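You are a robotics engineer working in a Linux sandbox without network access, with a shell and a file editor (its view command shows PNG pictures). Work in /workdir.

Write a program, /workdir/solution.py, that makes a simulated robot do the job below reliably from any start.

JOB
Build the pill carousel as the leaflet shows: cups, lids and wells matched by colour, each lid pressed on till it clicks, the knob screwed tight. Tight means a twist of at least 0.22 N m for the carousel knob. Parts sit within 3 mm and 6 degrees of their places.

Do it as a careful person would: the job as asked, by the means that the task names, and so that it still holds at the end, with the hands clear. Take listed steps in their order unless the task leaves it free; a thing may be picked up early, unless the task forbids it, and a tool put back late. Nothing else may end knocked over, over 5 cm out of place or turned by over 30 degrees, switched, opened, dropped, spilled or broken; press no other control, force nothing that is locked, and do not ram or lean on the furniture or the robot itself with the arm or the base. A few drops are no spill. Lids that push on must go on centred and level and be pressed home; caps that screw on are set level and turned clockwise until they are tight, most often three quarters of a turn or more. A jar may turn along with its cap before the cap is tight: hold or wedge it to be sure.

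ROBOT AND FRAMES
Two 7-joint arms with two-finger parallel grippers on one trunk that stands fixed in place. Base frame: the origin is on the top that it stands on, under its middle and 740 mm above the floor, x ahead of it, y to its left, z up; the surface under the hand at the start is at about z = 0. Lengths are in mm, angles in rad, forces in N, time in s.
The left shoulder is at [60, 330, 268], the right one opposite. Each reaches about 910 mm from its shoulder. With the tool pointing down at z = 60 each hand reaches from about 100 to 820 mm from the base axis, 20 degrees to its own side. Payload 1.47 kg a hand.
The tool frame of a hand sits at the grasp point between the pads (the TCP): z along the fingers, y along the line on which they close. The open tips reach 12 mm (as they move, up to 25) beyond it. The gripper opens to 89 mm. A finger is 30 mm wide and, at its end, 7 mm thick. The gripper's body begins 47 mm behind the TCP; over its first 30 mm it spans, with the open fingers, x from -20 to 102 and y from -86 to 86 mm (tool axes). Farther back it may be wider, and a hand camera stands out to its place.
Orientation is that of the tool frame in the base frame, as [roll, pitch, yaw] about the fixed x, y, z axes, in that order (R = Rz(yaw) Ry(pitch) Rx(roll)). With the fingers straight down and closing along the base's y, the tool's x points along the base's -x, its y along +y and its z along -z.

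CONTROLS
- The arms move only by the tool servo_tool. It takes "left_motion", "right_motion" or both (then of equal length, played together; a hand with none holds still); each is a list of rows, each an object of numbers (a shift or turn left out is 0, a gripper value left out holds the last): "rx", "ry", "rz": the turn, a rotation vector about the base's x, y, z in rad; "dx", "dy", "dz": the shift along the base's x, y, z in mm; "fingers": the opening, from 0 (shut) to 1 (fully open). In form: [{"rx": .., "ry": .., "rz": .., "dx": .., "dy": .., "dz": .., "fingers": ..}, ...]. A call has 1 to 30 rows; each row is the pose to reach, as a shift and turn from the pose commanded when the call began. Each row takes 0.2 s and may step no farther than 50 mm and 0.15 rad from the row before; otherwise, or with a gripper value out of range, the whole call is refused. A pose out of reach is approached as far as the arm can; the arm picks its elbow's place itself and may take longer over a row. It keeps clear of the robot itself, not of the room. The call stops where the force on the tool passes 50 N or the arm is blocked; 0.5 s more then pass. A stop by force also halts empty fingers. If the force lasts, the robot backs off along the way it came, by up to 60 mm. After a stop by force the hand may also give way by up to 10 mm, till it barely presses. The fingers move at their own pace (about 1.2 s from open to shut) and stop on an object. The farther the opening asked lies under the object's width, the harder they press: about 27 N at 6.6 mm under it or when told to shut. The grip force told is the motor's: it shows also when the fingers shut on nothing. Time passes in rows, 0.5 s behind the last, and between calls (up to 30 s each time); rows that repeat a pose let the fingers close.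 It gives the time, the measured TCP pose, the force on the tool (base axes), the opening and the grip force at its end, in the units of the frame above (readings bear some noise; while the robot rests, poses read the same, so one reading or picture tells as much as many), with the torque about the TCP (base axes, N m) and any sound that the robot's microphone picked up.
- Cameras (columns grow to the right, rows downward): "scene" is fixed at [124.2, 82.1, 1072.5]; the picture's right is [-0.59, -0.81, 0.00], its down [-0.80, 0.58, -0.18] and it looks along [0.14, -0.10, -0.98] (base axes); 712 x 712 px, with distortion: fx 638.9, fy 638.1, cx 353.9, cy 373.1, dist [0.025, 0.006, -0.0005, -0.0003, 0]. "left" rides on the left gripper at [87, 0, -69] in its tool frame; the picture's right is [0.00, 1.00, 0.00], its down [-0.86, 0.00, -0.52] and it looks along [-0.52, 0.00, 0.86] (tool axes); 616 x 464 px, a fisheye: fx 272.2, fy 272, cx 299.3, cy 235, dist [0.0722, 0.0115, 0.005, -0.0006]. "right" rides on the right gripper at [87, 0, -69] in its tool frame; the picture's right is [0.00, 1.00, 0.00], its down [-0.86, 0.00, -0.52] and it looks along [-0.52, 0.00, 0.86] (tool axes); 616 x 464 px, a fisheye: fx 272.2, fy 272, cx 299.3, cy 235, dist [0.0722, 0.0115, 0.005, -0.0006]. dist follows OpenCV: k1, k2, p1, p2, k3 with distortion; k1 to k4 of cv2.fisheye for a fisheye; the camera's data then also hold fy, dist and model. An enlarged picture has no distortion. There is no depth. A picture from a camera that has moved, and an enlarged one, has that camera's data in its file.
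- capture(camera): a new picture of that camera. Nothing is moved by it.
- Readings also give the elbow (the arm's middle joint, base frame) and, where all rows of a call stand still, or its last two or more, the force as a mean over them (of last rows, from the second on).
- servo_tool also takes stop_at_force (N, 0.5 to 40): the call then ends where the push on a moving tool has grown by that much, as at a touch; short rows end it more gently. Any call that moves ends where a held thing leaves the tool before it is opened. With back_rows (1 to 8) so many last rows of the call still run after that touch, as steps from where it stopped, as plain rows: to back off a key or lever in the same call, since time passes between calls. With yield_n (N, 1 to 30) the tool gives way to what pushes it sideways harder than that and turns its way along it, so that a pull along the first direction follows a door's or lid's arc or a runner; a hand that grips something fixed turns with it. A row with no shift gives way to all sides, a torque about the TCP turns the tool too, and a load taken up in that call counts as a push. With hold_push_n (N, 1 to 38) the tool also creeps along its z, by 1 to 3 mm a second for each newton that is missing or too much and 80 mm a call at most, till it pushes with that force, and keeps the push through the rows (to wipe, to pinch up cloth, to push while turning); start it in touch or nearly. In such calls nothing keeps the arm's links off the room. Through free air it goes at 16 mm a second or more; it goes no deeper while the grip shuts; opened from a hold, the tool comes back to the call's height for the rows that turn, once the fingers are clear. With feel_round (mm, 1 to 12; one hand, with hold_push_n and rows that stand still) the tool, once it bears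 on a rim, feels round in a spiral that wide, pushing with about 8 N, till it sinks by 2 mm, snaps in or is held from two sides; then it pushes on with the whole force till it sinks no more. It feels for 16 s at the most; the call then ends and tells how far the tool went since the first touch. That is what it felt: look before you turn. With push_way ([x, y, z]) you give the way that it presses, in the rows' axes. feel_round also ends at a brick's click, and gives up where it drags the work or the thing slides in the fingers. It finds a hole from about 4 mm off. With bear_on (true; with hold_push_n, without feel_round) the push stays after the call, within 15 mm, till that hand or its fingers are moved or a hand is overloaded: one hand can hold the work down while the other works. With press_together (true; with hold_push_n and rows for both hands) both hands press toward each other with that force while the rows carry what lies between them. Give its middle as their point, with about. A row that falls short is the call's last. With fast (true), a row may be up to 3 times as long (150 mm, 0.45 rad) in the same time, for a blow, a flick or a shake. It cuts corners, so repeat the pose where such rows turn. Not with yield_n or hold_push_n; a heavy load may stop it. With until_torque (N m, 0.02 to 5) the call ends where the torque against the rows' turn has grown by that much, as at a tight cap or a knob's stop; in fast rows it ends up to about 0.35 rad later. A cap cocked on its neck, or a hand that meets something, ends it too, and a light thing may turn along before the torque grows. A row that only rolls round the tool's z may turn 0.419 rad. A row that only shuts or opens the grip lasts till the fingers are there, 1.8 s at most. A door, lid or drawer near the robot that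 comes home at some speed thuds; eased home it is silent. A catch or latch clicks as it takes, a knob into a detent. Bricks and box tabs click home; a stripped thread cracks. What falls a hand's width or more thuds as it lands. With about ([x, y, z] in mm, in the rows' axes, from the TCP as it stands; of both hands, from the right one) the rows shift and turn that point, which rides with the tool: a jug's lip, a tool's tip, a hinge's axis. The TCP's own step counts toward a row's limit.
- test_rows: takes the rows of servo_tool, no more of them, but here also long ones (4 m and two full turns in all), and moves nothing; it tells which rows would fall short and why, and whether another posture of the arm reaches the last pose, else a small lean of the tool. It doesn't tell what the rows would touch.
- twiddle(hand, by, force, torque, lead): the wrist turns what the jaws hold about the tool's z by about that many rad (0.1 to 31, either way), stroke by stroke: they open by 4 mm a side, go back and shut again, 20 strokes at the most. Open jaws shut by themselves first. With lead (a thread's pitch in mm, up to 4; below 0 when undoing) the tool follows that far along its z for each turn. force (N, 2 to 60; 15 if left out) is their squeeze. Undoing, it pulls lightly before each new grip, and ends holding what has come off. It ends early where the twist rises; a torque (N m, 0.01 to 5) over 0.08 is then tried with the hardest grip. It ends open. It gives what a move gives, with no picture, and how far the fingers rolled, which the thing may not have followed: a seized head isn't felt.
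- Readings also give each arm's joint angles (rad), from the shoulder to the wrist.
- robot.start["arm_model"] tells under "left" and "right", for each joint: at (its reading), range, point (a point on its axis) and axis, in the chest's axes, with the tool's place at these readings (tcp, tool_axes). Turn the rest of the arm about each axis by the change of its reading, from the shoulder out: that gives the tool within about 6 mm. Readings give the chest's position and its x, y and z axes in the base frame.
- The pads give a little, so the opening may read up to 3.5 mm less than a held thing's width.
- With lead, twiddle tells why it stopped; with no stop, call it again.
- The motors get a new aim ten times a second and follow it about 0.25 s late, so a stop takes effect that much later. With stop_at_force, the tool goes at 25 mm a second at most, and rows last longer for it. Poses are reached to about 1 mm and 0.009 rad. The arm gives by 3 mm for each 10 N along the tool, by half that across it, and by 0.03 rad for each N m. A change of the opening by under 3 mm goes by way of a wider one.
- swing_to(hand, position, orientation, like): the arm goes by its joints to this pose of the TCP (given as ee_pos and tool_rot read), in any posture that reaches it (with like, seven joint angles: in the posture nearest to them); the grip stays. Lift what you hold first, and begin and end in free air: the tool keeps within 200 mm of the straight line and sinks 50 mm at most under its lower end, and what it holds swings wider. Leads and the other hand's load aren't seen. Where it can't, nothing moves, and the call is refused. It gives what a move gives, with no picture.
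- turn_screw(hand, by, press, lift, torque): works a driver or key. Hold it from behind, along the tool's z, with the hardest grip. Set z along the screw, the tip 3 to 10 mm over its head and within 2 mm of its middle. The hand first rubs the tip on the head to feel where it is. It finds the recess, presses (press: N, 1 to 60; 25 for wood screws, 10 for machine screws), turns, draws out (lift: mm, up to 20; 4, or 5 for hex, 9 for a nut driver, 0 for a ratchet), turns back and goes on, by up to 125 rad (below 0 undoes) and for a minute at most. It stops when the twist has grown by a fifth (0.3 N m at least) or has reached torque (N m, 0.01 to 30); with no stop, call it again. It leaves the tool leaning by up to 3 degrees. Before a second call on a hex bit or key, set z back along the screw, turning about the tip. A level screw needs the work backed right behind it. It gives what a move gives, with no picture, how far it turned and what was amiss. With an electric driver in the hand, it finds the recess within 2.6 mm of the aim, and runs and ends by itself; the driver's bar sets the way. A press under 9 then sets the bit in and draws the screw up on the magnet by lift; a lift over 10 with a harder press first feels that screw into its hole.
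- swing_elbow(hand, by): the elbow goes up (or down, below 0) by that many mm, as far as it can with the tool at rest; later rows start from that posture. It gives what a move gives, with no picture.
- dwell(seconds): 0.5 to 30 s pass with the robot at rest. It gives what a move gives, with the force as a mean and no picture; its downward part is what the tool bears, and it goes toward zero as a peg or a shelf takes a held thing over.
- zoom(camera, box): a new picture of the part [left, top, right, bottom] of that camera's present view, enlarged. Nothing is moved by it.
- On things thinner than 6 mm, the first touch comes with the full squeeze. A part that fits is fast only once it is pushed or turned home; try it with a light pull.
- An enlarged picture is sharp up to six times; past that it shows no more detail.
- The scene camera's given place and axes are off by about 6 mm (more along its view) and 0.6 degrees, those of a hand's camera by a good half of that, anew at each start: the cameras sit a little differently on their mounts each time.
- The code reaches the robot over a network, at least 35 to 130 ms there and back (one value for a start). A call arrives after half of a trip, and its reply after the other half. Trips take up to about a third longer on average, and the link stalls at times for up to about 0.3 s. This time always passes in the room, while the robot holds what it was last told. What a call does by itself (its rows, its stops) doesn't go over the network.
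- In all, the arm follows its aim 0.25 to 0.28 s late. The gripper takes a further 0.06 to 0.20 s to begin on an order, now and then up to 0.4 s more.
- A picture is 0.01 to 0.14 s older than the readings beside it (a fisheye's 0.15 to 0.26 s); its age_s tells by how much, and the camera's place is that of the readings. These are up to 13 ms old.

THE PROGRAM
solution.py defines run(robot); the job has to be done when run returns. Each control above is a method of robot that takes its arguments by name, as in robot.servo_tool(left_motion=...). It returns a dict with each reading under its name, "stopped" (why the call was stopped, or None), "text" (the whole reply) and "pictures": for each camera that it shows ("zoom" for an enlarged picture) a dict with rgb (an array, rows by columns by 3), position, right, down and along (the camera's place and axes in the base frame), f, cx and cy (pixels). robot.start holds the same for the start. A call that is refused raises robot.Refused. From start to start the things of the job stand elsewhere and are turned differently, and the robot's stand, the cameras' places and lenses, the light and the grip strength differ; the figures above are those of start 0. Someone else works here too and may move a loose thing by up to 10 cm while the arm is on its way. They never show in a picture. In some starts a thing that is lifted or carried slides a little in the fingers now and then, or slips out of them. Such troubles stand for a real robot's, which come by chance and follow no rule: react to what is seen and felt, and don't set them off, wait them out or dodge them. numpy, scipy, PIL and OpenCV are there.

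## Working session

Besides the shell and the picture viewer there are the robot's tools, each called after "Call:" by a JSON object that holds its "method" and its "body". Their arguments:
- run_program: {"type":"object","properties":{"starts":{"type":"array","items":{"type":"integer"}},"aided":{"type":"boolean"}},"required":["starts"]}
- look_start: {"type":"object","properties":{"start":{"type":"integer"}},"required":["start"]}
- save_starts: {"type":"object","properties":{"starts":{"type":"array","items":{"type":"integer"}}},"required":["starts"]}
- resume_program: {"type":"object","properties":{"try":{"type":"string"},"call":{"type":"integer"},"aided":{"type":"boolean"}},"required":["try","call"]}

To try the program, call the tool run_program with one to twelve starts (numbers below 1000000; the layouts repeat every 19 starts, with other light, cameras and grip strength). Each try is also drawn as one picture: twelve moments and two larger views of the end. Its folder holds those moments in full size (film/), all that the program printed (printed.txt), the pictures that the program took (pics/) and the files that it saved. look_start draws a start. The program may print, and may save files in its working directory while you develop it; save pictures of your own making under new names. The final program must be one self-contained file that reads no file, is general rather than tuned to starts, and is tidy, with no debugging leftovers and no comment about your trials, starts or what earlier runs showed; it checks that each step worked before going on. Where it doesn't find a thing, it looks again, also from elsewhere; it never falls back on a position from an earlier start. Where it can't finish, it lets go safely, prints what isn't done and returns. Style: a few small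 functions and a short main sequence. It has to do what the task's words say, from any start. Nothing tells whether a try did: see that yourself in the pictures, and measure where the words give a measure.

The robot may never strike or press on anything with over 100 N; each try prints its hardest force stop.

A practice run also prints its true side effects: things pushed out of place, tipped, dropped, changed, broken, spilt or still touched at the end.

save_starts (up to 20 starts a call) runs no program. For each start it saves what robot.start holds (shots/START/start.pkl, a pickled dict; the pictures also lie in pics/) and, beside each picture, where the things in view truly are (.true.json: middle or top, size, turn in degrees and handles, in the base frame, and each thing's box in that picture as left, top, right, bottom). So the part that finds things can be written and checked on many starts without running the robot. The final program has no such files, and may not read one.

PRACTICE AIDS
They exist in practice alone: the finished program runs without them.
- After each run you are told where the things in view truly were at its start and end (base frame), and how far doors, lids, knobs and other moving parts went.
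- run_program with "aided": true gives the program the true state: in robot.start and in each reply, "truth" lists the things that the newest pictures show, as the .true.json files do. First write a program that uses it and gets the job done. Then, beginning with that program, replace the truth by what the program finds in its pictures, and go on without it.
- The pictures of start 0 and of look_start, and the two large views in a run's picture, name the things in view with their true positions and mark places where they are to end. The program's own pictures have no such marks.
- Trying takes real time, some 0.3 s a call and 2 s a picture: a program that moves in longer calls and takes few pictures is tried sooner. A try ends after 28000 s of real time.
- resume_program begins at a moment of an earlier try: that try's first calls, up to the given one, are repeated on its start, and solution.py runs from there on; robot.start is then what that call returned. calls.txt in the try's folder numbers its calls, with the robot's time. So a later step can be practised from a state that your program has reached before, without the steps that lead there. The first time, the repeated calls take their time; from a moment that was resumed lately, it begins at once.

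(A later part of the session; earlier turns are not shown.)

```bash
cd /workdir && sed -n 860,1200p solution.py
```

```text
               job.base.cylinders() + job.room.core() + known.cylinders(), job.table_grid())


def calibrate_on_base(job, hand):
    """Calibrates a hand's camera, looking for the base anew if need be; gives the whole pictures that it took."""
    for twist in 0, 0.4, -0.4, 0.8:
        close, whole = look_at_base(hand, job.base, twist)
        if calibrate(hand, close, job.base):
            return whole
        spot_base(job, [view for either in job.hands for view in look_round(either)])
    raise Trouble(f'the {hand.name} camera does not find the base')


def survey(job):
    """Finds the base, calibrates both cameras on it, and maps the table."""
    views = [hand.first_view for hand in job.hands]
    for hand in job.hands:
        hand.choose_rest()
    for hand in job.hands:
        views += look_round(hand)
    job.room = Room(views, [])
    spot_base(job, views)
    map_table(job, views)
    for hand in job.hands:
        views += calibrate_on_base(job, hand)
    map_table(job, views)
    for hand in job.hands * 2:
        if any(part.pose is None for part in job.parts):
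            views += look_elsewhere(hand)
            map_table(job, views)
    job.room.clutter = job.room.clutter[job.room.clutter[:, 3] > 80]   # a missing part is among the low things
    for part in job.parts:
        if part.pose is None:
            part.pose, part.fallen = search(job, part), True
    job.room = Room(views, job.room.things)


# ---------------------------------------------------------------- taking a part

YAWS = np.radians(np.arange(0, 360, 10))
SWIVELS = 0, 0.4, -0.4, 0.8, -0.8, 1.2, -1.2
OPENING = 14      # the open fingers are so much wider than a part
OVER_PARTS = 60   # finger tips at this height clear every loose part


def grasp_pose(kind, foot, yaw, tilt):
    """The tool's pose that grips a part standing on this foot."""
    axes = pointing_down(yaw, tilt)
    tips = foot + (kind.tips + 15 * abs(np.sin(tilt))) * UP + 18 * axes[:, 2] * (1, 1, 0)
    return tips - FINGER_TIP * axes[:, 2], axes


def way_down(hand, part, position, axes, width):
    """The cheapest clear way down to a pose of the tool at a part: its cost and the posture above; or None."""
    best = None
    for swivel in SWIVELS:
        if best and best[0] < 6 * abs(swivel) - ROOMY + 2:
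            break
        high = posture(hand, np.r_[position[:2], HOVER], axes, swivel)
        if high is not None and (way := straight_way(hand, high, position)):
            room = min(hand.clearance(q, width + OPENING, part) for q in way)
            shunned = sum(np.exp(-((high - q) ** 2).sum()) for q in hand.failed)
            cost = 6 * abs(swivel) + 0.5 * abs(high[6]) - room + 6 * shunned
            cost += hand.job.random.uniform(0, hand.job.failures)
            if room > 1.5 and (best is None or cost < best[0]):
                best = cost, high
    return best


def approaches(hand, part, pose, tilt):
    """The clear ways down to a part that stands in this pose, by the index of their yaw."""
    grasps = [grasp_pose(part.kind, pose[:3], yaw, tilt) for yaw in YAWS + pose[3]]
    ways = [way_down(hand, part, position, axes, 2 * part.kind.radius) for position, axes in grasps]
    return {index: way for index, way in enumerate(ways) if way}


def plan_carry(job, part, goals, tilt=0.0):
    """The cheapest carry with this tilt to one of these goals: its cost, hand, first posture and goal; or None."""
    plans = []
    for hand in job.hands:
        takes = approaches(hand, part, part.pose, tilt)
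        effort = np.linalg.norm(part.pose[:3] - hand.shoulder) / 100 + 2 * hand.resting
        for goal in goals if takes else ():
            puts = approaches(hand, part, goal, tilt)
            plans += [(takes[a][0] + puts[b][0] + effort, hand, takes[a][1], goal) for a, b in product(takes, puts)
                      if a == b or part.kind is not COVER or goal[2] == 0]
    return min(plans, key=lambda plan: plan[0], default=None)


def free_spots(job, part):
    """Poses on the table with room round them and in easy reach, the nearest to the part first."""
    points = grid((180, job.room.right), (520, job.base.pose[1] + 420), 25).reshape(-1, 3)
    radius = max(r for _, _, r, _ in Part(part.kind, part.colour, np.zeros(6)).cylinders())
    spots = [point for point in points if min(np.linalg.norm(point[:2] - hand.shoulder[:2]) for hand in job.hands) > 270
             and min(job.room.clearance(np.array([[*point[:2], z, radius]]), part) for z in (5, 60)) > 32]
    here = job.base.pose[:3] if part.pose is None else part.pose[:3]
    return [np.r_[spot, 0, 0, 0] for spot in sorted(spots, key=lambda spot: np.linalg.norm(spot - here))]


def find_room(job, part, planner):
    """What a planner gives; the fingers' margins shrink till it finds a way, and also after many failures."""
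    try:
        for job.leeway in range(job.failures // 4 * 2, 16, 2):
            if plan := planner():
                return plan
    finally:
        job.leeway = 0
    raise Trouble(f'no hand can reach {part}')


def choose_carry(job, part, detour):
    """Hand, posture and goal for the next carry: to its seat if a hand can do that well, else to a free spot."""
    seat = job.base.seat(part)
    best = plan_carry(job, part, [seat])
    if detour and (best is None or best[0] > 0):
        spots = [spot for spot in free_spots(job, part)[:24:6] if plan_carry(job, replace(part, pose=spot), [seat])]
        for tilt in 0, -0.25, 0.25, -0.45, 0.45, -0.6, 0.6, -0.75, 0.75:
            plan, penalty = plan_carry(job, part, spots, tilt), 6 + 10 * abs(tilt)
            if plan and (best is None or plan[0] + penalty < best[0]):
                best = plan[0] + penalty, *plan[1:]
            if best and best[0] < 0:
                break
    return best and best[1:]


def sight(hand, part, radius):
    """Measures a part's pose anew from close by."""
    view = hand.look(part.pose[:3] + part.kind.height * UP / 2, radius)
    part.pose = part.locate(view)
    if part.pose is None:
        raise Trouble(f'{part} is not where it was')
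    return view


def descend(hand, position, **options):
    reply = hand.move(position, step=4, stop_at_force=5, **options)
    if reply['stopped'] or np.linalg.norm(hand.position - position) > 3.5:
        raise Trouble('the fingers did not get down')


def pick_up(hand, part, position, grip):
    """Lowers the open fingers to a position, takes the part in this grip and lifts it."""
    for over in part.kind.height - part.kind.tips + 4, 0:
        descend(hand, position + over * UP)
    hand.move(gap=0)
    hand.held, hand.grip = part, replace(grip, foot=grip.foot + (position - hand.position) @ hand.axes * (1, 0, 1))
    part.pose = None
    hand.check_held()
    hand.lift()


def take(job, part, detour):
    """Picks an upright part up; gives the hand, and the pose to bring it to: its seat or a free spot."""
    hand, above, goal = find_room(job, part, lambda: choose_carry(job, part, detour))
    hand.travel(above)
    if part.kind is COVER:
        view = sight(hand, part, 105)
        part.pose[3] = part.notch(view, part.pose)
        hand, above, goal = find_room(job, part, lambda: choose_carry(job, part, detour))
        hand.travel(above)
    axes, width = hand.commanded[1], 2 * part.kind.radius
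    yaw, tilt = bearing(-axes[:, 0]), np.arcsin(axes[2, 0])
    position, _ = grasp_pose(part.kind, part.pose[:3], yaw, tilt)
    descend(hand, position + (OVER_PARTS - part.kind.tips) * UP, gap=width + OPENING, pause=2)
    sight(hand, part, 40)
    position, _ = grasp_pose(part.kind, part.pose[:3], yaw, tilt)
    pick_up(hand, part, position, Grip((part.pose[:3] - position) @ axes, part.pose[3] - yaw, tilt, width))
    return hand, goal


def postures_over(hand, part, grip, goal, yaws=YAWS):
    """The postures from which a part in this grip can be lowered to a goal, with one of these yaws; best first."""
    turns = [pointing_down(yaw - grip.yaw, grip.tilt) for yaw in yaws]
    ways = filter(None, (way_down(hand, part, goal[:3] - axes @ grip.foot, axes, grip.width) for axes in turns))
    return [q for _, q in sorted(ways, key=lambda way: way[0] + 0.5 * abs(way[1][6] - hand.joints[6]))][:6]


def let_go(hand):
    hand.held = None
    hand.move(gap=hand.gap + 13, pause=2)
    hand.lift()


def set_down(hand, spots, yaws=YAWS):
    """Sets the held part on the first of these free spots of the table that the hand can reach."""
    part = hand.held
    for spot in spots:
        if postures := postures_over(hand, part, hand.grip, spot, yaws):
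            break
    else:
        raise Trouble(f'there is no room for {part}')
    hand.travel(*postures)
    position = spot[:3] - hand.axes @ hand.grip.foot
    hand.move(position + 20 * UP)
    hand.move(position - 8 * UP, step=2, stop_at_force=3)
    part.pose = np.r_[spot[:3], hand.yaw + hand.grip.yaw, 0, 0]
    let_go(hand)


def empty_hands(job):
    """Raises the hands; what one still holds is set down on the table."""
    for hand in job.hands:
        if hand.held:
            hand.lift()
            set_down(hand, free_spots(job, hand.held)[::3])
        elif hand.position[2] < HOVER - 5:
            let_go(hand)


# ---------------------------------------------------------------- fitting a part

def look_for_base(job, hand):
    """Locates the base from where the hand is; gives the view."""
    for view in (hand.look(job.base.pose[:3] + 35 * UP, radius) for radius in (112, 260)):
        pose = job.base.locate(view)
        if pose is not None:
            job.base.pose = pose
            return view
    raise Trouble('the base is not in sight')


def held_pose(hand):
    """The pose of the part in the hand, checked by sight."""
    part = hand.held
    expected = np.r_[hand.position + hand.axes @ hand.grip.foot, hand.yaw + hand.grip.yaw, 0, 0]
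    view = hand.look(expected[:3] + part.kind.height * UP / 2, 100 if part.kind is COVER else 38)
    shape = part.outline((4.5, COVER_RADIUS, FAR)) if part.kind is COVER else part.outline()
    fits = [fit_outline(view, shape, expected, [0, 1, 2], reaches) for reaches in ((1, 1, 1), (2, 1.5, 1.2, 1.2))]
    pose, share = max(fits, key=lambda fit: fit[1] - 0.03 * np.linalg.norm(fit[0] - expected))
    if share < 0.55 or np.linalg.norm(pose - expected) > 2.2:
        raise Trouble(f'{part} has slid in the fingers')
    return np.r_[pose[:2], expected[2:]] if part.kind in (CUP, LID) else expected


def aim(job, hand):
    """Goes over the held part's seat and measures both; gives the tool's pose that has the part seated."""
    part, base = hand.held, job.base
    for _ in range(3):
        planned = base.seat(part)
        yaws = [planned[3]] if part.kind is COVER else YAWS + hand.grip.yaw
        hand.travel(*postures_over(hand, part, hand.grip, planned, yaws))
        view = look_for_base(job, hand)
        seat = base.seat(part)
        if np.linalg.norm(seat[:2] - planned[:2]) < 10 and abs(wrap(seat[3] - planned[3])) < 0.1:
            break
    if part.kind is LID:
        by_cup, _ = fit_outline(view, outline(base.rim(part.colour)), base.pose, [0, 1], (1.5, 1))
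        seat[:2] += by_cup[:2] - base.pose[:2]
    pose = held_pose(hand)
    turn = turn_z(wrap(seat[3] - pose[3]) * (part.kind is COVER))
    return seat[:3] - turn @ (pose[:3] - hand.position), pointing_down(bearing(-turn @ hand.axes[:, 0]))


def insert(job, hand):
    """Lowers the held part into or onto its seat; a lid is pressed till it clicks."""
    part, kind = hand.held, hand.held.kind
    position, axes = aim(job, hand)
    hand.move(position + (kind.entry - kind.seat + 15) * UP, axes, step=20)
    position, heard = position + kind.thread * UP, ''
    for beyond, force in [(6, 15), (10, 20), (14, 25)] if kind is LID else [(7, 4)] * 3:
        heard += hand.move(position - beyond * UP, step=2, stop_at_force=force)['text']
        if hand.position[2] - position[2] > (1 if kind.thread else 1.5):
            heard += hand.move(pause=8, hold_push_n=10, feel_round=3)['text']
            position[:2] = hand.position[:2]
        elif kind is not LID or 'snap' in heard:
            return
    raise Trouble(f'{part} does not go home')


def check_seated(job, hand, part):
    """Looks whether the part that was let go sits in its place; if not, it counts as loose again."""
    view = look_for_base(job, hand)
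    seat = job.base.seat(part)
    _, share = fit_outline(view, outline(job.base.rim(part.colour)), job.base.pose, [0, 1], (2, 1.2))
    twist = wrap(part.notch(view, seat) - seat[3]) if part.kind is COVER else 0
    if share < 0.3 or abs(twist) > np.radians(3.5):
        job.base.fitted.remove(part)
        part.pose = seat
        raise Trouble(f'{part} does not sit right')


# ---------------------------------------------------------------- a part that has fallen or was moved

NEUTRALS = {'grey': (-9, 0.3), 'white': (-0.6, 9), 'black': (-9, -0.3)}   # their range of brightness against the table


def body(kind):
    """Radius and height of the cylinder that makes a part's silhouette."""
    return (COVER_RADIUS, 4.5) if kind is COVER else (kind.radius, kind.height)


def half_height(radius, height, lean):
    """How high the middle of a leaning cylinder is over its lowest point."""
    return radius * abs(np.sin(lean)) + height / 2 * abs(np.cos(lean))


def lean_pose(middle, height, lean, toward):
    """The pose of a part with this middle, its top leaning toward a bearing."""
    axis = np.sin(lean) * heading(toward) + np.cos(lean) * UP
    return np.r_[middle - height / 2 * axis, toward, lean * heading(toward + np.pi / 2)[:2]]


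def contour(view, middle, axis, radius, height):
    """Points round the silhouettes that cylinders, given as rows of middles and axes, have in a view."""
    half, side = np.linspace(0, np.pi, 14), np.linspace(1, -1, 6)[1:-1]
    angle, level = np.r_[half, [np.pi] * 4, half + np.pi, [0] * 4], np.r_[[1] * 14, side, [-1] * 14, -side]
    axis = axis * np.sign(((view.eye - middle) * axis).sum(1, keepdims=True))
    across = np.cross(axis, middle - view.eye)
    across /= np.linalg.norm(across, axis=1, keepdims=True) + 1e-9
    weights = np.c_[radius * np.cos(angle), radius * np.sin(angle), level * height / 2]
    return middle[:, None] + weights @ np.stack([across, np.cross(across, axis), axis], 1)


def likeness(job, view, part):
    """For each pixel: 1 where it looks like the part and no known thing explains that, -1 on bare table."""
    table, seen = view.table() > 0, (tint(view.rgb) - view.hand.white)[..., None, :]
    palette = np.array([SHADES[colour][:2] for colour in COLOURS] + [view.hand.table_tint - view.hand.white])
    strength = ((seen * palette).sum(-1) / (palette ** 2).sum(-1)).clip(0.7, 1.2)
    nearest = np.linalg.norm(seen - strength[..., None] * palette, axis=-1).argmin(-1)
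    own, alike = nearest == COLOURS.index('grey' if part.colour in NEUTRALS else part.colour), [part.colour]
    other = np.where(table, -1, -0.3)
    if part.colour in NEUTRALS:
        light = np.log((view.rgb.mean(-1) + 1) / view.table_light())
        other[light < -0.4] = 0   # their shaded sides take on the table's tint
        own &= (light > NEUTRALS[part.colour][0]) & (light < NEUTRALS[part.colour][1])
        if part.kind is KNOB:
            own, table = own | (light < -1.3), table & (light > -1.3)
        alike = [] if part.kind is KNOB else NEUTRALS
    result = np.where(own & ~table, 1, other) * view.unhidden
    for x, y, radius, top in (c for thing in job.room.things if thing is not part for c in thing.cylinders(alike)):
        if radius != BASE_RADIUS or part.colour == 'white':
            pixels = view.pixels(contour(view, np.array([[x, y, top / 2]]), UP[None], radius + 2, top + 2))
            explained = cv2.fillPoly(np.uint8(0 * table), pixels.clip(-1e4, 1e4).astype(np.int32), 1) > 0
            result[explained & (result > -1)] = 0
    return result.astype(np.float32)


def likely_places(job, views, part):
    """Points at which these whole pictures show a patch of the part's look and size, best first."""
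    points, (radius, height) = job.table_grid()[::2, ::2], body(part.kind)
    size = np.sqrt(radius * max(radius, height / 2)) / 4   # in steps of the grid
```

```bash
cd /workdir && sed -n 1200,1532p solution.py
```

```text
    size = np.sqrt(radius * max(radius, height / 2)) / 4   # in steps of the grid
    allowed = np.ones(points.shape[:2], bool)
    for x, y, r, _ in [*job.room.core(), *FIXTURES]:
        allowed &= np.hypot(points[..., 0] - x, points[..., 1] - y) > r + 10
    images, places = [likeness(job, view, part) for view in views], []
    for level in 12, 40, 70:
        total, weights = 0, 0.3
        for view, image in zip(views, images):
            patch = view.sample(points + level * UP, image.clip(0))
            inner, outer = blurred(patch, size / 2), blurred(patch, 2 * size)
            seen = blurred(view.sample(points + level * UP, np.float32(image != 0)), size / 2)
            weight = seen * (300 / np.linalg.norm(points - view.eye, axis=-1).clip(300)) ** 3
            total, weights = total + weight * (inner - outer) / (seen + 0.1), weights + weight
        over_base = np.linalg.norm(points - job.base.pose[:3], axis=-1) < BASE_RADIUS + radius
        places += peaks(total / weights * (allowed & (over_base | (level < 20))), points + level * UP, 0.12)
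    return [point for _, point in sorted(places, key=lambda place: -place[0])]


def views_round(job, place, radius):
    """Yields enlarged pictures of a place, each from another side."""
    taken, over = [], place * (1, 1, 0.5) + (HOVER + 10) * UP
    for hand in sorted(job.hands, key=lambda hand: np.linalg.norm(place - hand.shoulder) + 150 * hand.resting):
        for yaw in hand.yaw + np.radians([0, 120, -120, 150, -150, 90, -90, 180, 60, -60, 30, -30]):
            stations = [over - back * heading(yaw) for back in (60, 10, 120, -50, 180)]
            if all(abs(wrap(yaw - other)) > 1.4 for other in taken) and any(hand.visit(at, yaw) for at in stations):
                taken.append(yaw)
                yield hand.look(place, radius)


def edge_images(view):
    """A close view's edges, as two layers each: sharp, and with a wide halo that leads a search to them."""
    edge = edge_field(cv2.resize(view.rgb, None, fx=0.25, fy=0.25, interpolation=cv2.INTER_AREA))
    sharp = np.float32(np.dstack([edge.real, edge.imag]))
    return [cv2.resize(image, view.rgb.shape[1::-1]) * view.unhidden[..., None]
            for image in (sharp, 2 * blurred(sharp, 3))]


def edge_support(view, edges, loops):
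    """For each closed row of points: how much of it lies along these edges (up to 1)."""
    step = (view.pixels(np.roll(loops, 1, 1)) - view.pixels(np.roll(loops, -1, 1))) @ (1, -1j) + 1e-9
    return ((view.sample(loops, edges) @ (1, 1j) * step.conj() ** 2).real / abs(step)).sum(1) / abs(step).sum(1)


def hollow_evidence(views, kind, pose):
    """Above 0 if the views show an opening, and so uneven light, in the end that this pose has on top; below if not."""
    disc, top, evidence = grid((-21, -21), (21, 21), 1), placed(kind.height * UP, pose), 0
    disc = disc[np.linalg.norm(disc, axis=-1) < kind.radius - 2] + kind.height * UP
    for view in views:
        light = np.log(view.sample(placed(disc, pose)[None])[0].mean(-1) + 4)
        uneven = np.std(light - disc @ np.linalg.lstsq(disc, light, rcond=None)[0])
        facing = (view.eye - top) @ (top - pose[:3]) / kind.height / np.linalg.norm(view.eye - top)
        evidence += max(facing - 0.1, 0) * (min(uneven, 0.2) - 0.09)
    return evidence


def silhouette_evidence(images, kind, values):
    """For columns of x, y, lift, lean and its bearing: the likeness inside and round the silhouettes, and their
    support by sharp and by wide edges."""
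    (x, y, lift, lean, toward), (radius, height), rows = values, body(kind), []
    middle = np.stack([x, y, lift + half_height(radius, height, lean)], -1)
    axis = np.sin(lean)[:, None] * heading(toward) + np.cos(lean)[:, None] * UP
    for view, colour, *edges in images:
        loop, inner, core, outer = (contour(view, middle, axis, k * radius + more, k * height + 2 * more)
                                    for k, more in ((1, 0), (1, -2), (0.5, 0), (1, 4)))
        rows.append([view.sample(np.hstack([inner, core[:, ::2]]), colour).mean(1),
                     view.sample(outer, colour).clip(0).mean(1), *(edge_support(view, image, loop) for image in edges)])
    return np.mean(rows, axis=0)


def fit_silhouette(job, views, part, place):
    """The part's pose in these close views of a place, standing, lying or anyhow; None if it is not there."""
    kind, (radius, height) = part.kind, body(part.kind)
    images = [(view, blurred(likeness(job, view, part), 4), *edge_images(view)) for view in views]

    def best(*attitude):
        bounds = [(place[k] - 30 - radius / 3, place[k] + 30 + radius / 3) for k in (0, 1)] + list(attitude)
        return differential_evolution(
            lambda values: -np.dot((0.7, -0.4, 1, 1), silhouette_evidence(images, kind, values)), bounds, seed=0,
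            strategy='rand1bin', maxiter=150, popsize=30, tol=0.003, polish=False, vectorized=True, updating='deferred')

    fits = [(1, best((0, 0), (0, 0), (0, 0))), (0.93, best((0, 70), (0, 0.7 if kind is COVER else np.pi / 2), (-4, 4)))]
    if kind is not COVER:
        fits.append((1, best((0, 0), (np.pi / 2, np.pi / 2), (-2, 2))))
    x, y, lift, lean, toward = values = min(fits, key=lambda fit: fit[0] * fit[1].fun)[1].x
    inside, beside, support, _ = silhouette_evidence(images, kind, values[:, None])[:, 0]
    if support + (inside - beside) / 2 < 0.7 or inside < -0.05:
        return None
    middle = np.array([x, y, lift + half_height(radius, height, lean)])
    pose, flipped = lean_pose(middle, height, lean, toward), lean_pose(middle, height, np.pi - lean, np.pi + toward)
    if kind.hollow * (hollow_evidence(views, kind, pose) - hollow_evidence(views, kind, flipped)) < 0:
        pose = flipped
    return pose if pose[4:].any() or part.colour_error(views, pose[:3]) < 1 else None


def inspect(job, part, place):
    """Looks at a place from all round; gives the part's pose there, or None."""
    views = list(islice(views_round(job, place, 40 + body(part.kind)[0]), 3))
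    pose = fit_silhouette(job, views, part, place) if len(views) > 1 else None
    if pose is None or any(np.hypot(x - pose[0], y - pose[1]) < 10 for x, y, *_ in job.room.core()):
        return None
    return pose


def on_its_seat(job, part):
    """The pose of a part that has dropped onto its seat; None if it is not there."""
    seated = replace(part, pose=job.base.seat(part) + np.r_[part.kind.thread * UP, 0, 0, 0])
    view = next(views_round(job, seated.pose[:3], 60), None)
    return view and seated.locate(view)


def search(job, part):
    """Looks for a part from where the hands are, on its seat, and then from elsewhere; gives its pose."""
    views, tried = [hand.look() for hand in job.hands if not hand.resting], []
    if (pose := on_its_seat(job, part)) is not None:
        return pose
    further = (look(hand) for look in (look_round, look_elsewhere) for hand in job.hands)
    for more in chain([[]] if views else [], further):
        views += more
        for place in likely_places(job, views, part)[:4]:
            if all(np.linalg.norm((place - other)[:2]) > 25 for other in tried):
                tried.append(place)
                if (pose := inspect(job, part, place)) is not None:
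                    return pose
    raise Trouble(f'{part} is not to be found')


def pinch(job, kind, line, stances):
    """A place for a part's middle, in the tool's axes, at which the pads cover enough of a line through it; or None.

    In each stance, a tilt of the tool and a lean of the part, the finger tips stay over the part's lowest point."""
    x, z = np.mgrid[-30:31:2, 0:40:1].reshape(2, -1)
    along = np.linspace(-line, line, int(2 * np.linalg.norm(line)))
    covered = ((abs(x + along[:, :1]) < 13) & (abs(z + along[:, 2:] - 10) < 13)).sum(0).clip(0, 22)
    for tilt, lean in stances:
        under_middle = x * np.sin(tilt) + 15 * abs(np.sin(tilt)) + (FINGER_TIP - z) * np.cos(tilt)
        covered *= half_height(kind.radius, kind.height, lean) - under_middle > 2 + 5 * (kind is COVER)
    merit = covered - 0.05 * np.hypot(x, z - 15) + job.random.uniform(0, 99 * job.leeway, len(x))
    best = (merit * (covered > 6)).argmax()
    return np.array([x[best], 0, z[best]]) if covered[best] > 6 else None


def holds(part, new_lean):
    """The ways to hold a part for a new lean: the tool's yaw, its turn, the part's yaw, the line held, the width."""
    kind, axis = part.kind, placed(UP, part.pose) - part.pose[:3]
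    for yaw in part.pose[3] + YAWS[::3]:
        sideways, ahead = axis @ heading(yaw + np.pi / 2), np.arctan2(axis @ heading(yaw), axis[2])
        if abs(sideways) < 0.15:   # across the part
            for new in {new_lean, -new_lean}:
                yield yaw, wrap(new - ahead), np.pi * (new < 0), axis * kind.height / 2, 2 * kind.radius
        elif abs(sideways) > 0.99 and new_lean == np.pi / 2:   # from end to end
            yield yaw, 0, np.sign(sideways) * np.pi / 2, heading(yaw) * kind.radius / 3, kind.height


def grips(job, part, new_lean):
    """The best grips with which a part can be given a new lean, each as hand, posture above, position and grip."""
    kind, lean, plans = part.kind, np.linalg.norm(part.pose[4:]), []
    middle, tilts = placed(kind.height / 2 * UP, part.pose), np.arange(-0.7, 1.15, 0.1)
    for hand, (yaw, turn, own_yaw, line, width), tilt in product(job.hands, holds(part, new_lean), tilts):
        axes, new_tilt = pointing_down(yaw, tilt), tilt + turn
        stances = (tilt, lean), (new_tilt, new_lean)
        offset = pinch(job, kind, line @ axes, stances) if -0.75 < new_tilt < 1.15 else None
        if offset is not None and (way := way_down(hand, part, middle - axes @ offset, axes, width)):
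            foot = offset - half_height(kind.radius, kind.height, new_lean) * pointing_down(0, new_tilt)[2]
            cost = way[0] + 4 * (tilt ** 2 + new_tilt ** 2)
            plans.append((cost, hand, way[1], middle - axes @ offset, Grip(foot, own_yaw, new_tilt, width)))
    return [plan[1:] for plan in sorted(plans, key=lambda plan: plan[0])[:8]]


def plan_righting(job, part, spots):
    """A grip, spot and yaws for setting a part down a quarter turn nearer to upright, or so nearly that it settles."""
    tipping = np.arctan2(part.kind.radius, part.kind.height / 2)
    lean, slack = (0, tipping / 2) if np.linalg.norm(part.pose[4:]) < 2.2 else (np.pi / 2, (np.pi / 2 - tipping) / 2)
    return next(((*plan, spot, YAWS) for new_lean in (lean, lean + slack) for plan in grips(job, part, new_lean)
                 for spot in spots if postures_over(plan[0], part, plan[3], spot)), None)


def plan_shift(job, part, spots):
    """A grip, spot and yaw for laying a part down as it is, but where it can be righted."""
    lean = np.pi / 2 if np.linalg.norm(part.pose[4:]) < 2.2 else np.pi
    middle, plans = half_height(part.kind.radius, part.kind.height, lean) * UP, grips(job, part, lean)
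    for spot, yaw in product(spots, job.random.permutation(YAWS[::4])):
        plan = next((plan for plan in plans if postures_over(plan[0], part, plan[3], spot, [yaw])), None)
        laid = replace(part, pose=lean_pose(spot[:3] + middle, part.kind.height, lean, yaw))
        if plan and plan_righting(job, laid, spots):
            return *plan, spot, [yaw]
    return None


def turn_over(job, part):
    """Brings a fallen part nearer to upright; where no hand can do that, it is first laid where one can."""
    spots = [spot for spot in free_spots(job, part) if np.linalg.norm(spot[:2] - part.pose[:2]) > 50][:40:10]
    plan = find_room(job, part, lambda: plan_righting(job, part, spots) or plan_shift(job, part, spots))
    hand, above, position, grip, spot, yaws = plan
    hand.travel(above)
    hand.move(gap=grip.width + OPENING, pause=2)
    pick_up(hand, part, position, grip)
    set_down(hand, [spot, *spots], yaws)


def recover(job, part):
    """Finds a part that is not where it was, and stands it upright if it has fallen over."""
    for _ in range(5):
        seen = None if part.pose is None else inspect(job, part, part.pose[:3] + 15 * UP)
        part.fallen, part.pose = True, None
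        part.pose = search(job, part) if seen is None else seen
        if not part.pose[4:].any():
            part.fallen = False
            return
        turn_over(job, part)
    raise Trouble(f'{part} does not stand upright')


# ---------------------------------------------------------------- the knob

def hold_base(job, hand):
    """Presses the base's rim onto the table with the shut finger tips, between two wells; gives the way back."""
    plans = []
    for index, swivel, tilt in product(range(8), np.linspace(-1.4, 1.4, 15), (-0.65, -0.55, -0.8)):
        outward = heading(job.base.pose[3] + (index + 0.5) * np.pi / 4)
        axes = pointing_down(bearing(-outward), tilt)
        touch = job.base.pose[:3] + 100 * outward + DISC_TOP * UP - axes @ (15, 0, FINGER_TIP)
        high = posture(hand, touch - 140 * axes[:, 2], axes, swivel)
        if high is not None and (way := straight_way(hand, high, touch)):
            room = min(hand.clearance(q, 0, job.base) for q in way)
            cost = 3 * abs(swivel) + 30 * abs(tilt + 0.65) + abs(way[-1][4]) + abs(way[-1][5] - 0.6) - room
            plans += [(cost, high)] * int(room > 4)
    hand.move(gap=0)
    hand.travel(*[high for _, high in sorted(plans, key=lambda plan: plan[0])][:8])
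    away, along = hand.commanded[0], hand.commanded[1][:, 2]
    hand.move(away + 60 * along, step=20)
    for goal, must_touch in (away + 136 * along, False), (away + 136 * along - 8 * UP, True):
        if bool(hand.move(goal, step=4, stop_at_force=5)['stopped']) != must_touch:
            hand.move(away, step=20)
            raise Trouble(f'the {hand.name} hand does not find the rim of the base')
    hand.move(pause=8, hold_push_n=15, push_way=[0, 0, -1], bear_on=True)
    return away


def twiddle(hand, angle, torque):
    """Screws the knob by up to this angle; gives how far the fingers rolled and whether the torque was reached."""
    rolled, way = 0, np.sign(angle)
    for _ in range(8):
        by = way * min(abs(angle) - rolled, 31)
        reply = hand.job.call('twiddle', hand=hand.name, by=by, force=20, torque=torque, lead=way * PITCH)
        hand.commanded = hand.position, hand.axes
        rolled += abs(reply['fingers rolled'])
        if reply['stopped'] or rolled > abs(angle) - 0.3:
            break
    return rolled, 'torque asked' in str(reply['stopped'])


def screw_tight(job, hand):
    """Turns the knob down the post till it is tight, while the other hand keeps the base from turning."""
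    knob, turns = hand.held, 2 * np.pi * KNOB.thread / PITCH
    rest, hand.rest, away = hand.rest, hand.joints, None   # this hand stays while the other comes and goes
    try:
        with suppress(Trouble):
            away = hold_base(job, hand.other)
        hand.held = None
        rolled, reached = twiddle(hand, 1.35 * turns, 0.3)
        if not reached or rolled < 0.7 * turns:
            twiddle(hand, -rolled - 6, 1)
            hand.move(gap=0)
            hand.held = knob
            raise Trouble(f'{knob} does not run down its thread')
        twiddle(hand, 0.5, 0.42)
    finally:
        hand.rest = hand.joints
        if away is not None:
            hand.other.move(away, step=20)
        with suppress(Trouble):
            hand.other.retire()
        hand.rest = rest


# ---------------------------------------------------------------- the whole job

GIVE_UP = 10   # failures with one part


def attempt(job, part):
    """Brings a part to its seat, by way of a free spot if one grip does not do."""
    if part.pose is None or part.fallen:
        recover(job, part)
    hand, goal = take(job, part, detour=True)
    if goal[2] == 0:
        set_down(hand, [goal])
        hand, _ = take(job, part, detour=False)
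    insert(job, hand)
    if part.kind is KNOB:
        screw_tight(job, hand)
    job.base.fitted.append(part)
    let_go(hand)
    if part.kind in (CUP, SLEEVE, COVER):
        check_seated(job, hand, part)


def fit(job, part):
    """Makes attempts at a part, each from other postures than those that failed, till it is in its place."""
    for hand in job.hands:
        hand.failed = []
    for job.failures in range(GIVE_UP):
        try:
            empty_hands(job)
            if job.failures in (3, 6):
                review_parts(job, part)
            attempt(job, part)
        except Trouble as trouble:
            reason = trouble
            for hand in job.hands:
                hand.failed.append(hand.goal)
        if part in job.base.fitted:
            return
    raise Trouble(f'{part} could not be fitted: {reason}')


def stand_clear(job):
    """Lets go of everything and draws both hands back."""
    for step in [lambda: empty_hands(job)] * 2 + [hand.retire for hand in job.hands] * 2:
        with suppress(Trouble):
            step()


def run(robot):
    job = Job(robot)
    try:
        survey(job)
        for part in job.parts:
            fit(job, part)
    except Trouble as trouble:
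        print(f'Stopped, as {trouble}. Not fitted:', ', '.join(map(str, job.loose)))
    finally:
        stand_clear(job)
```

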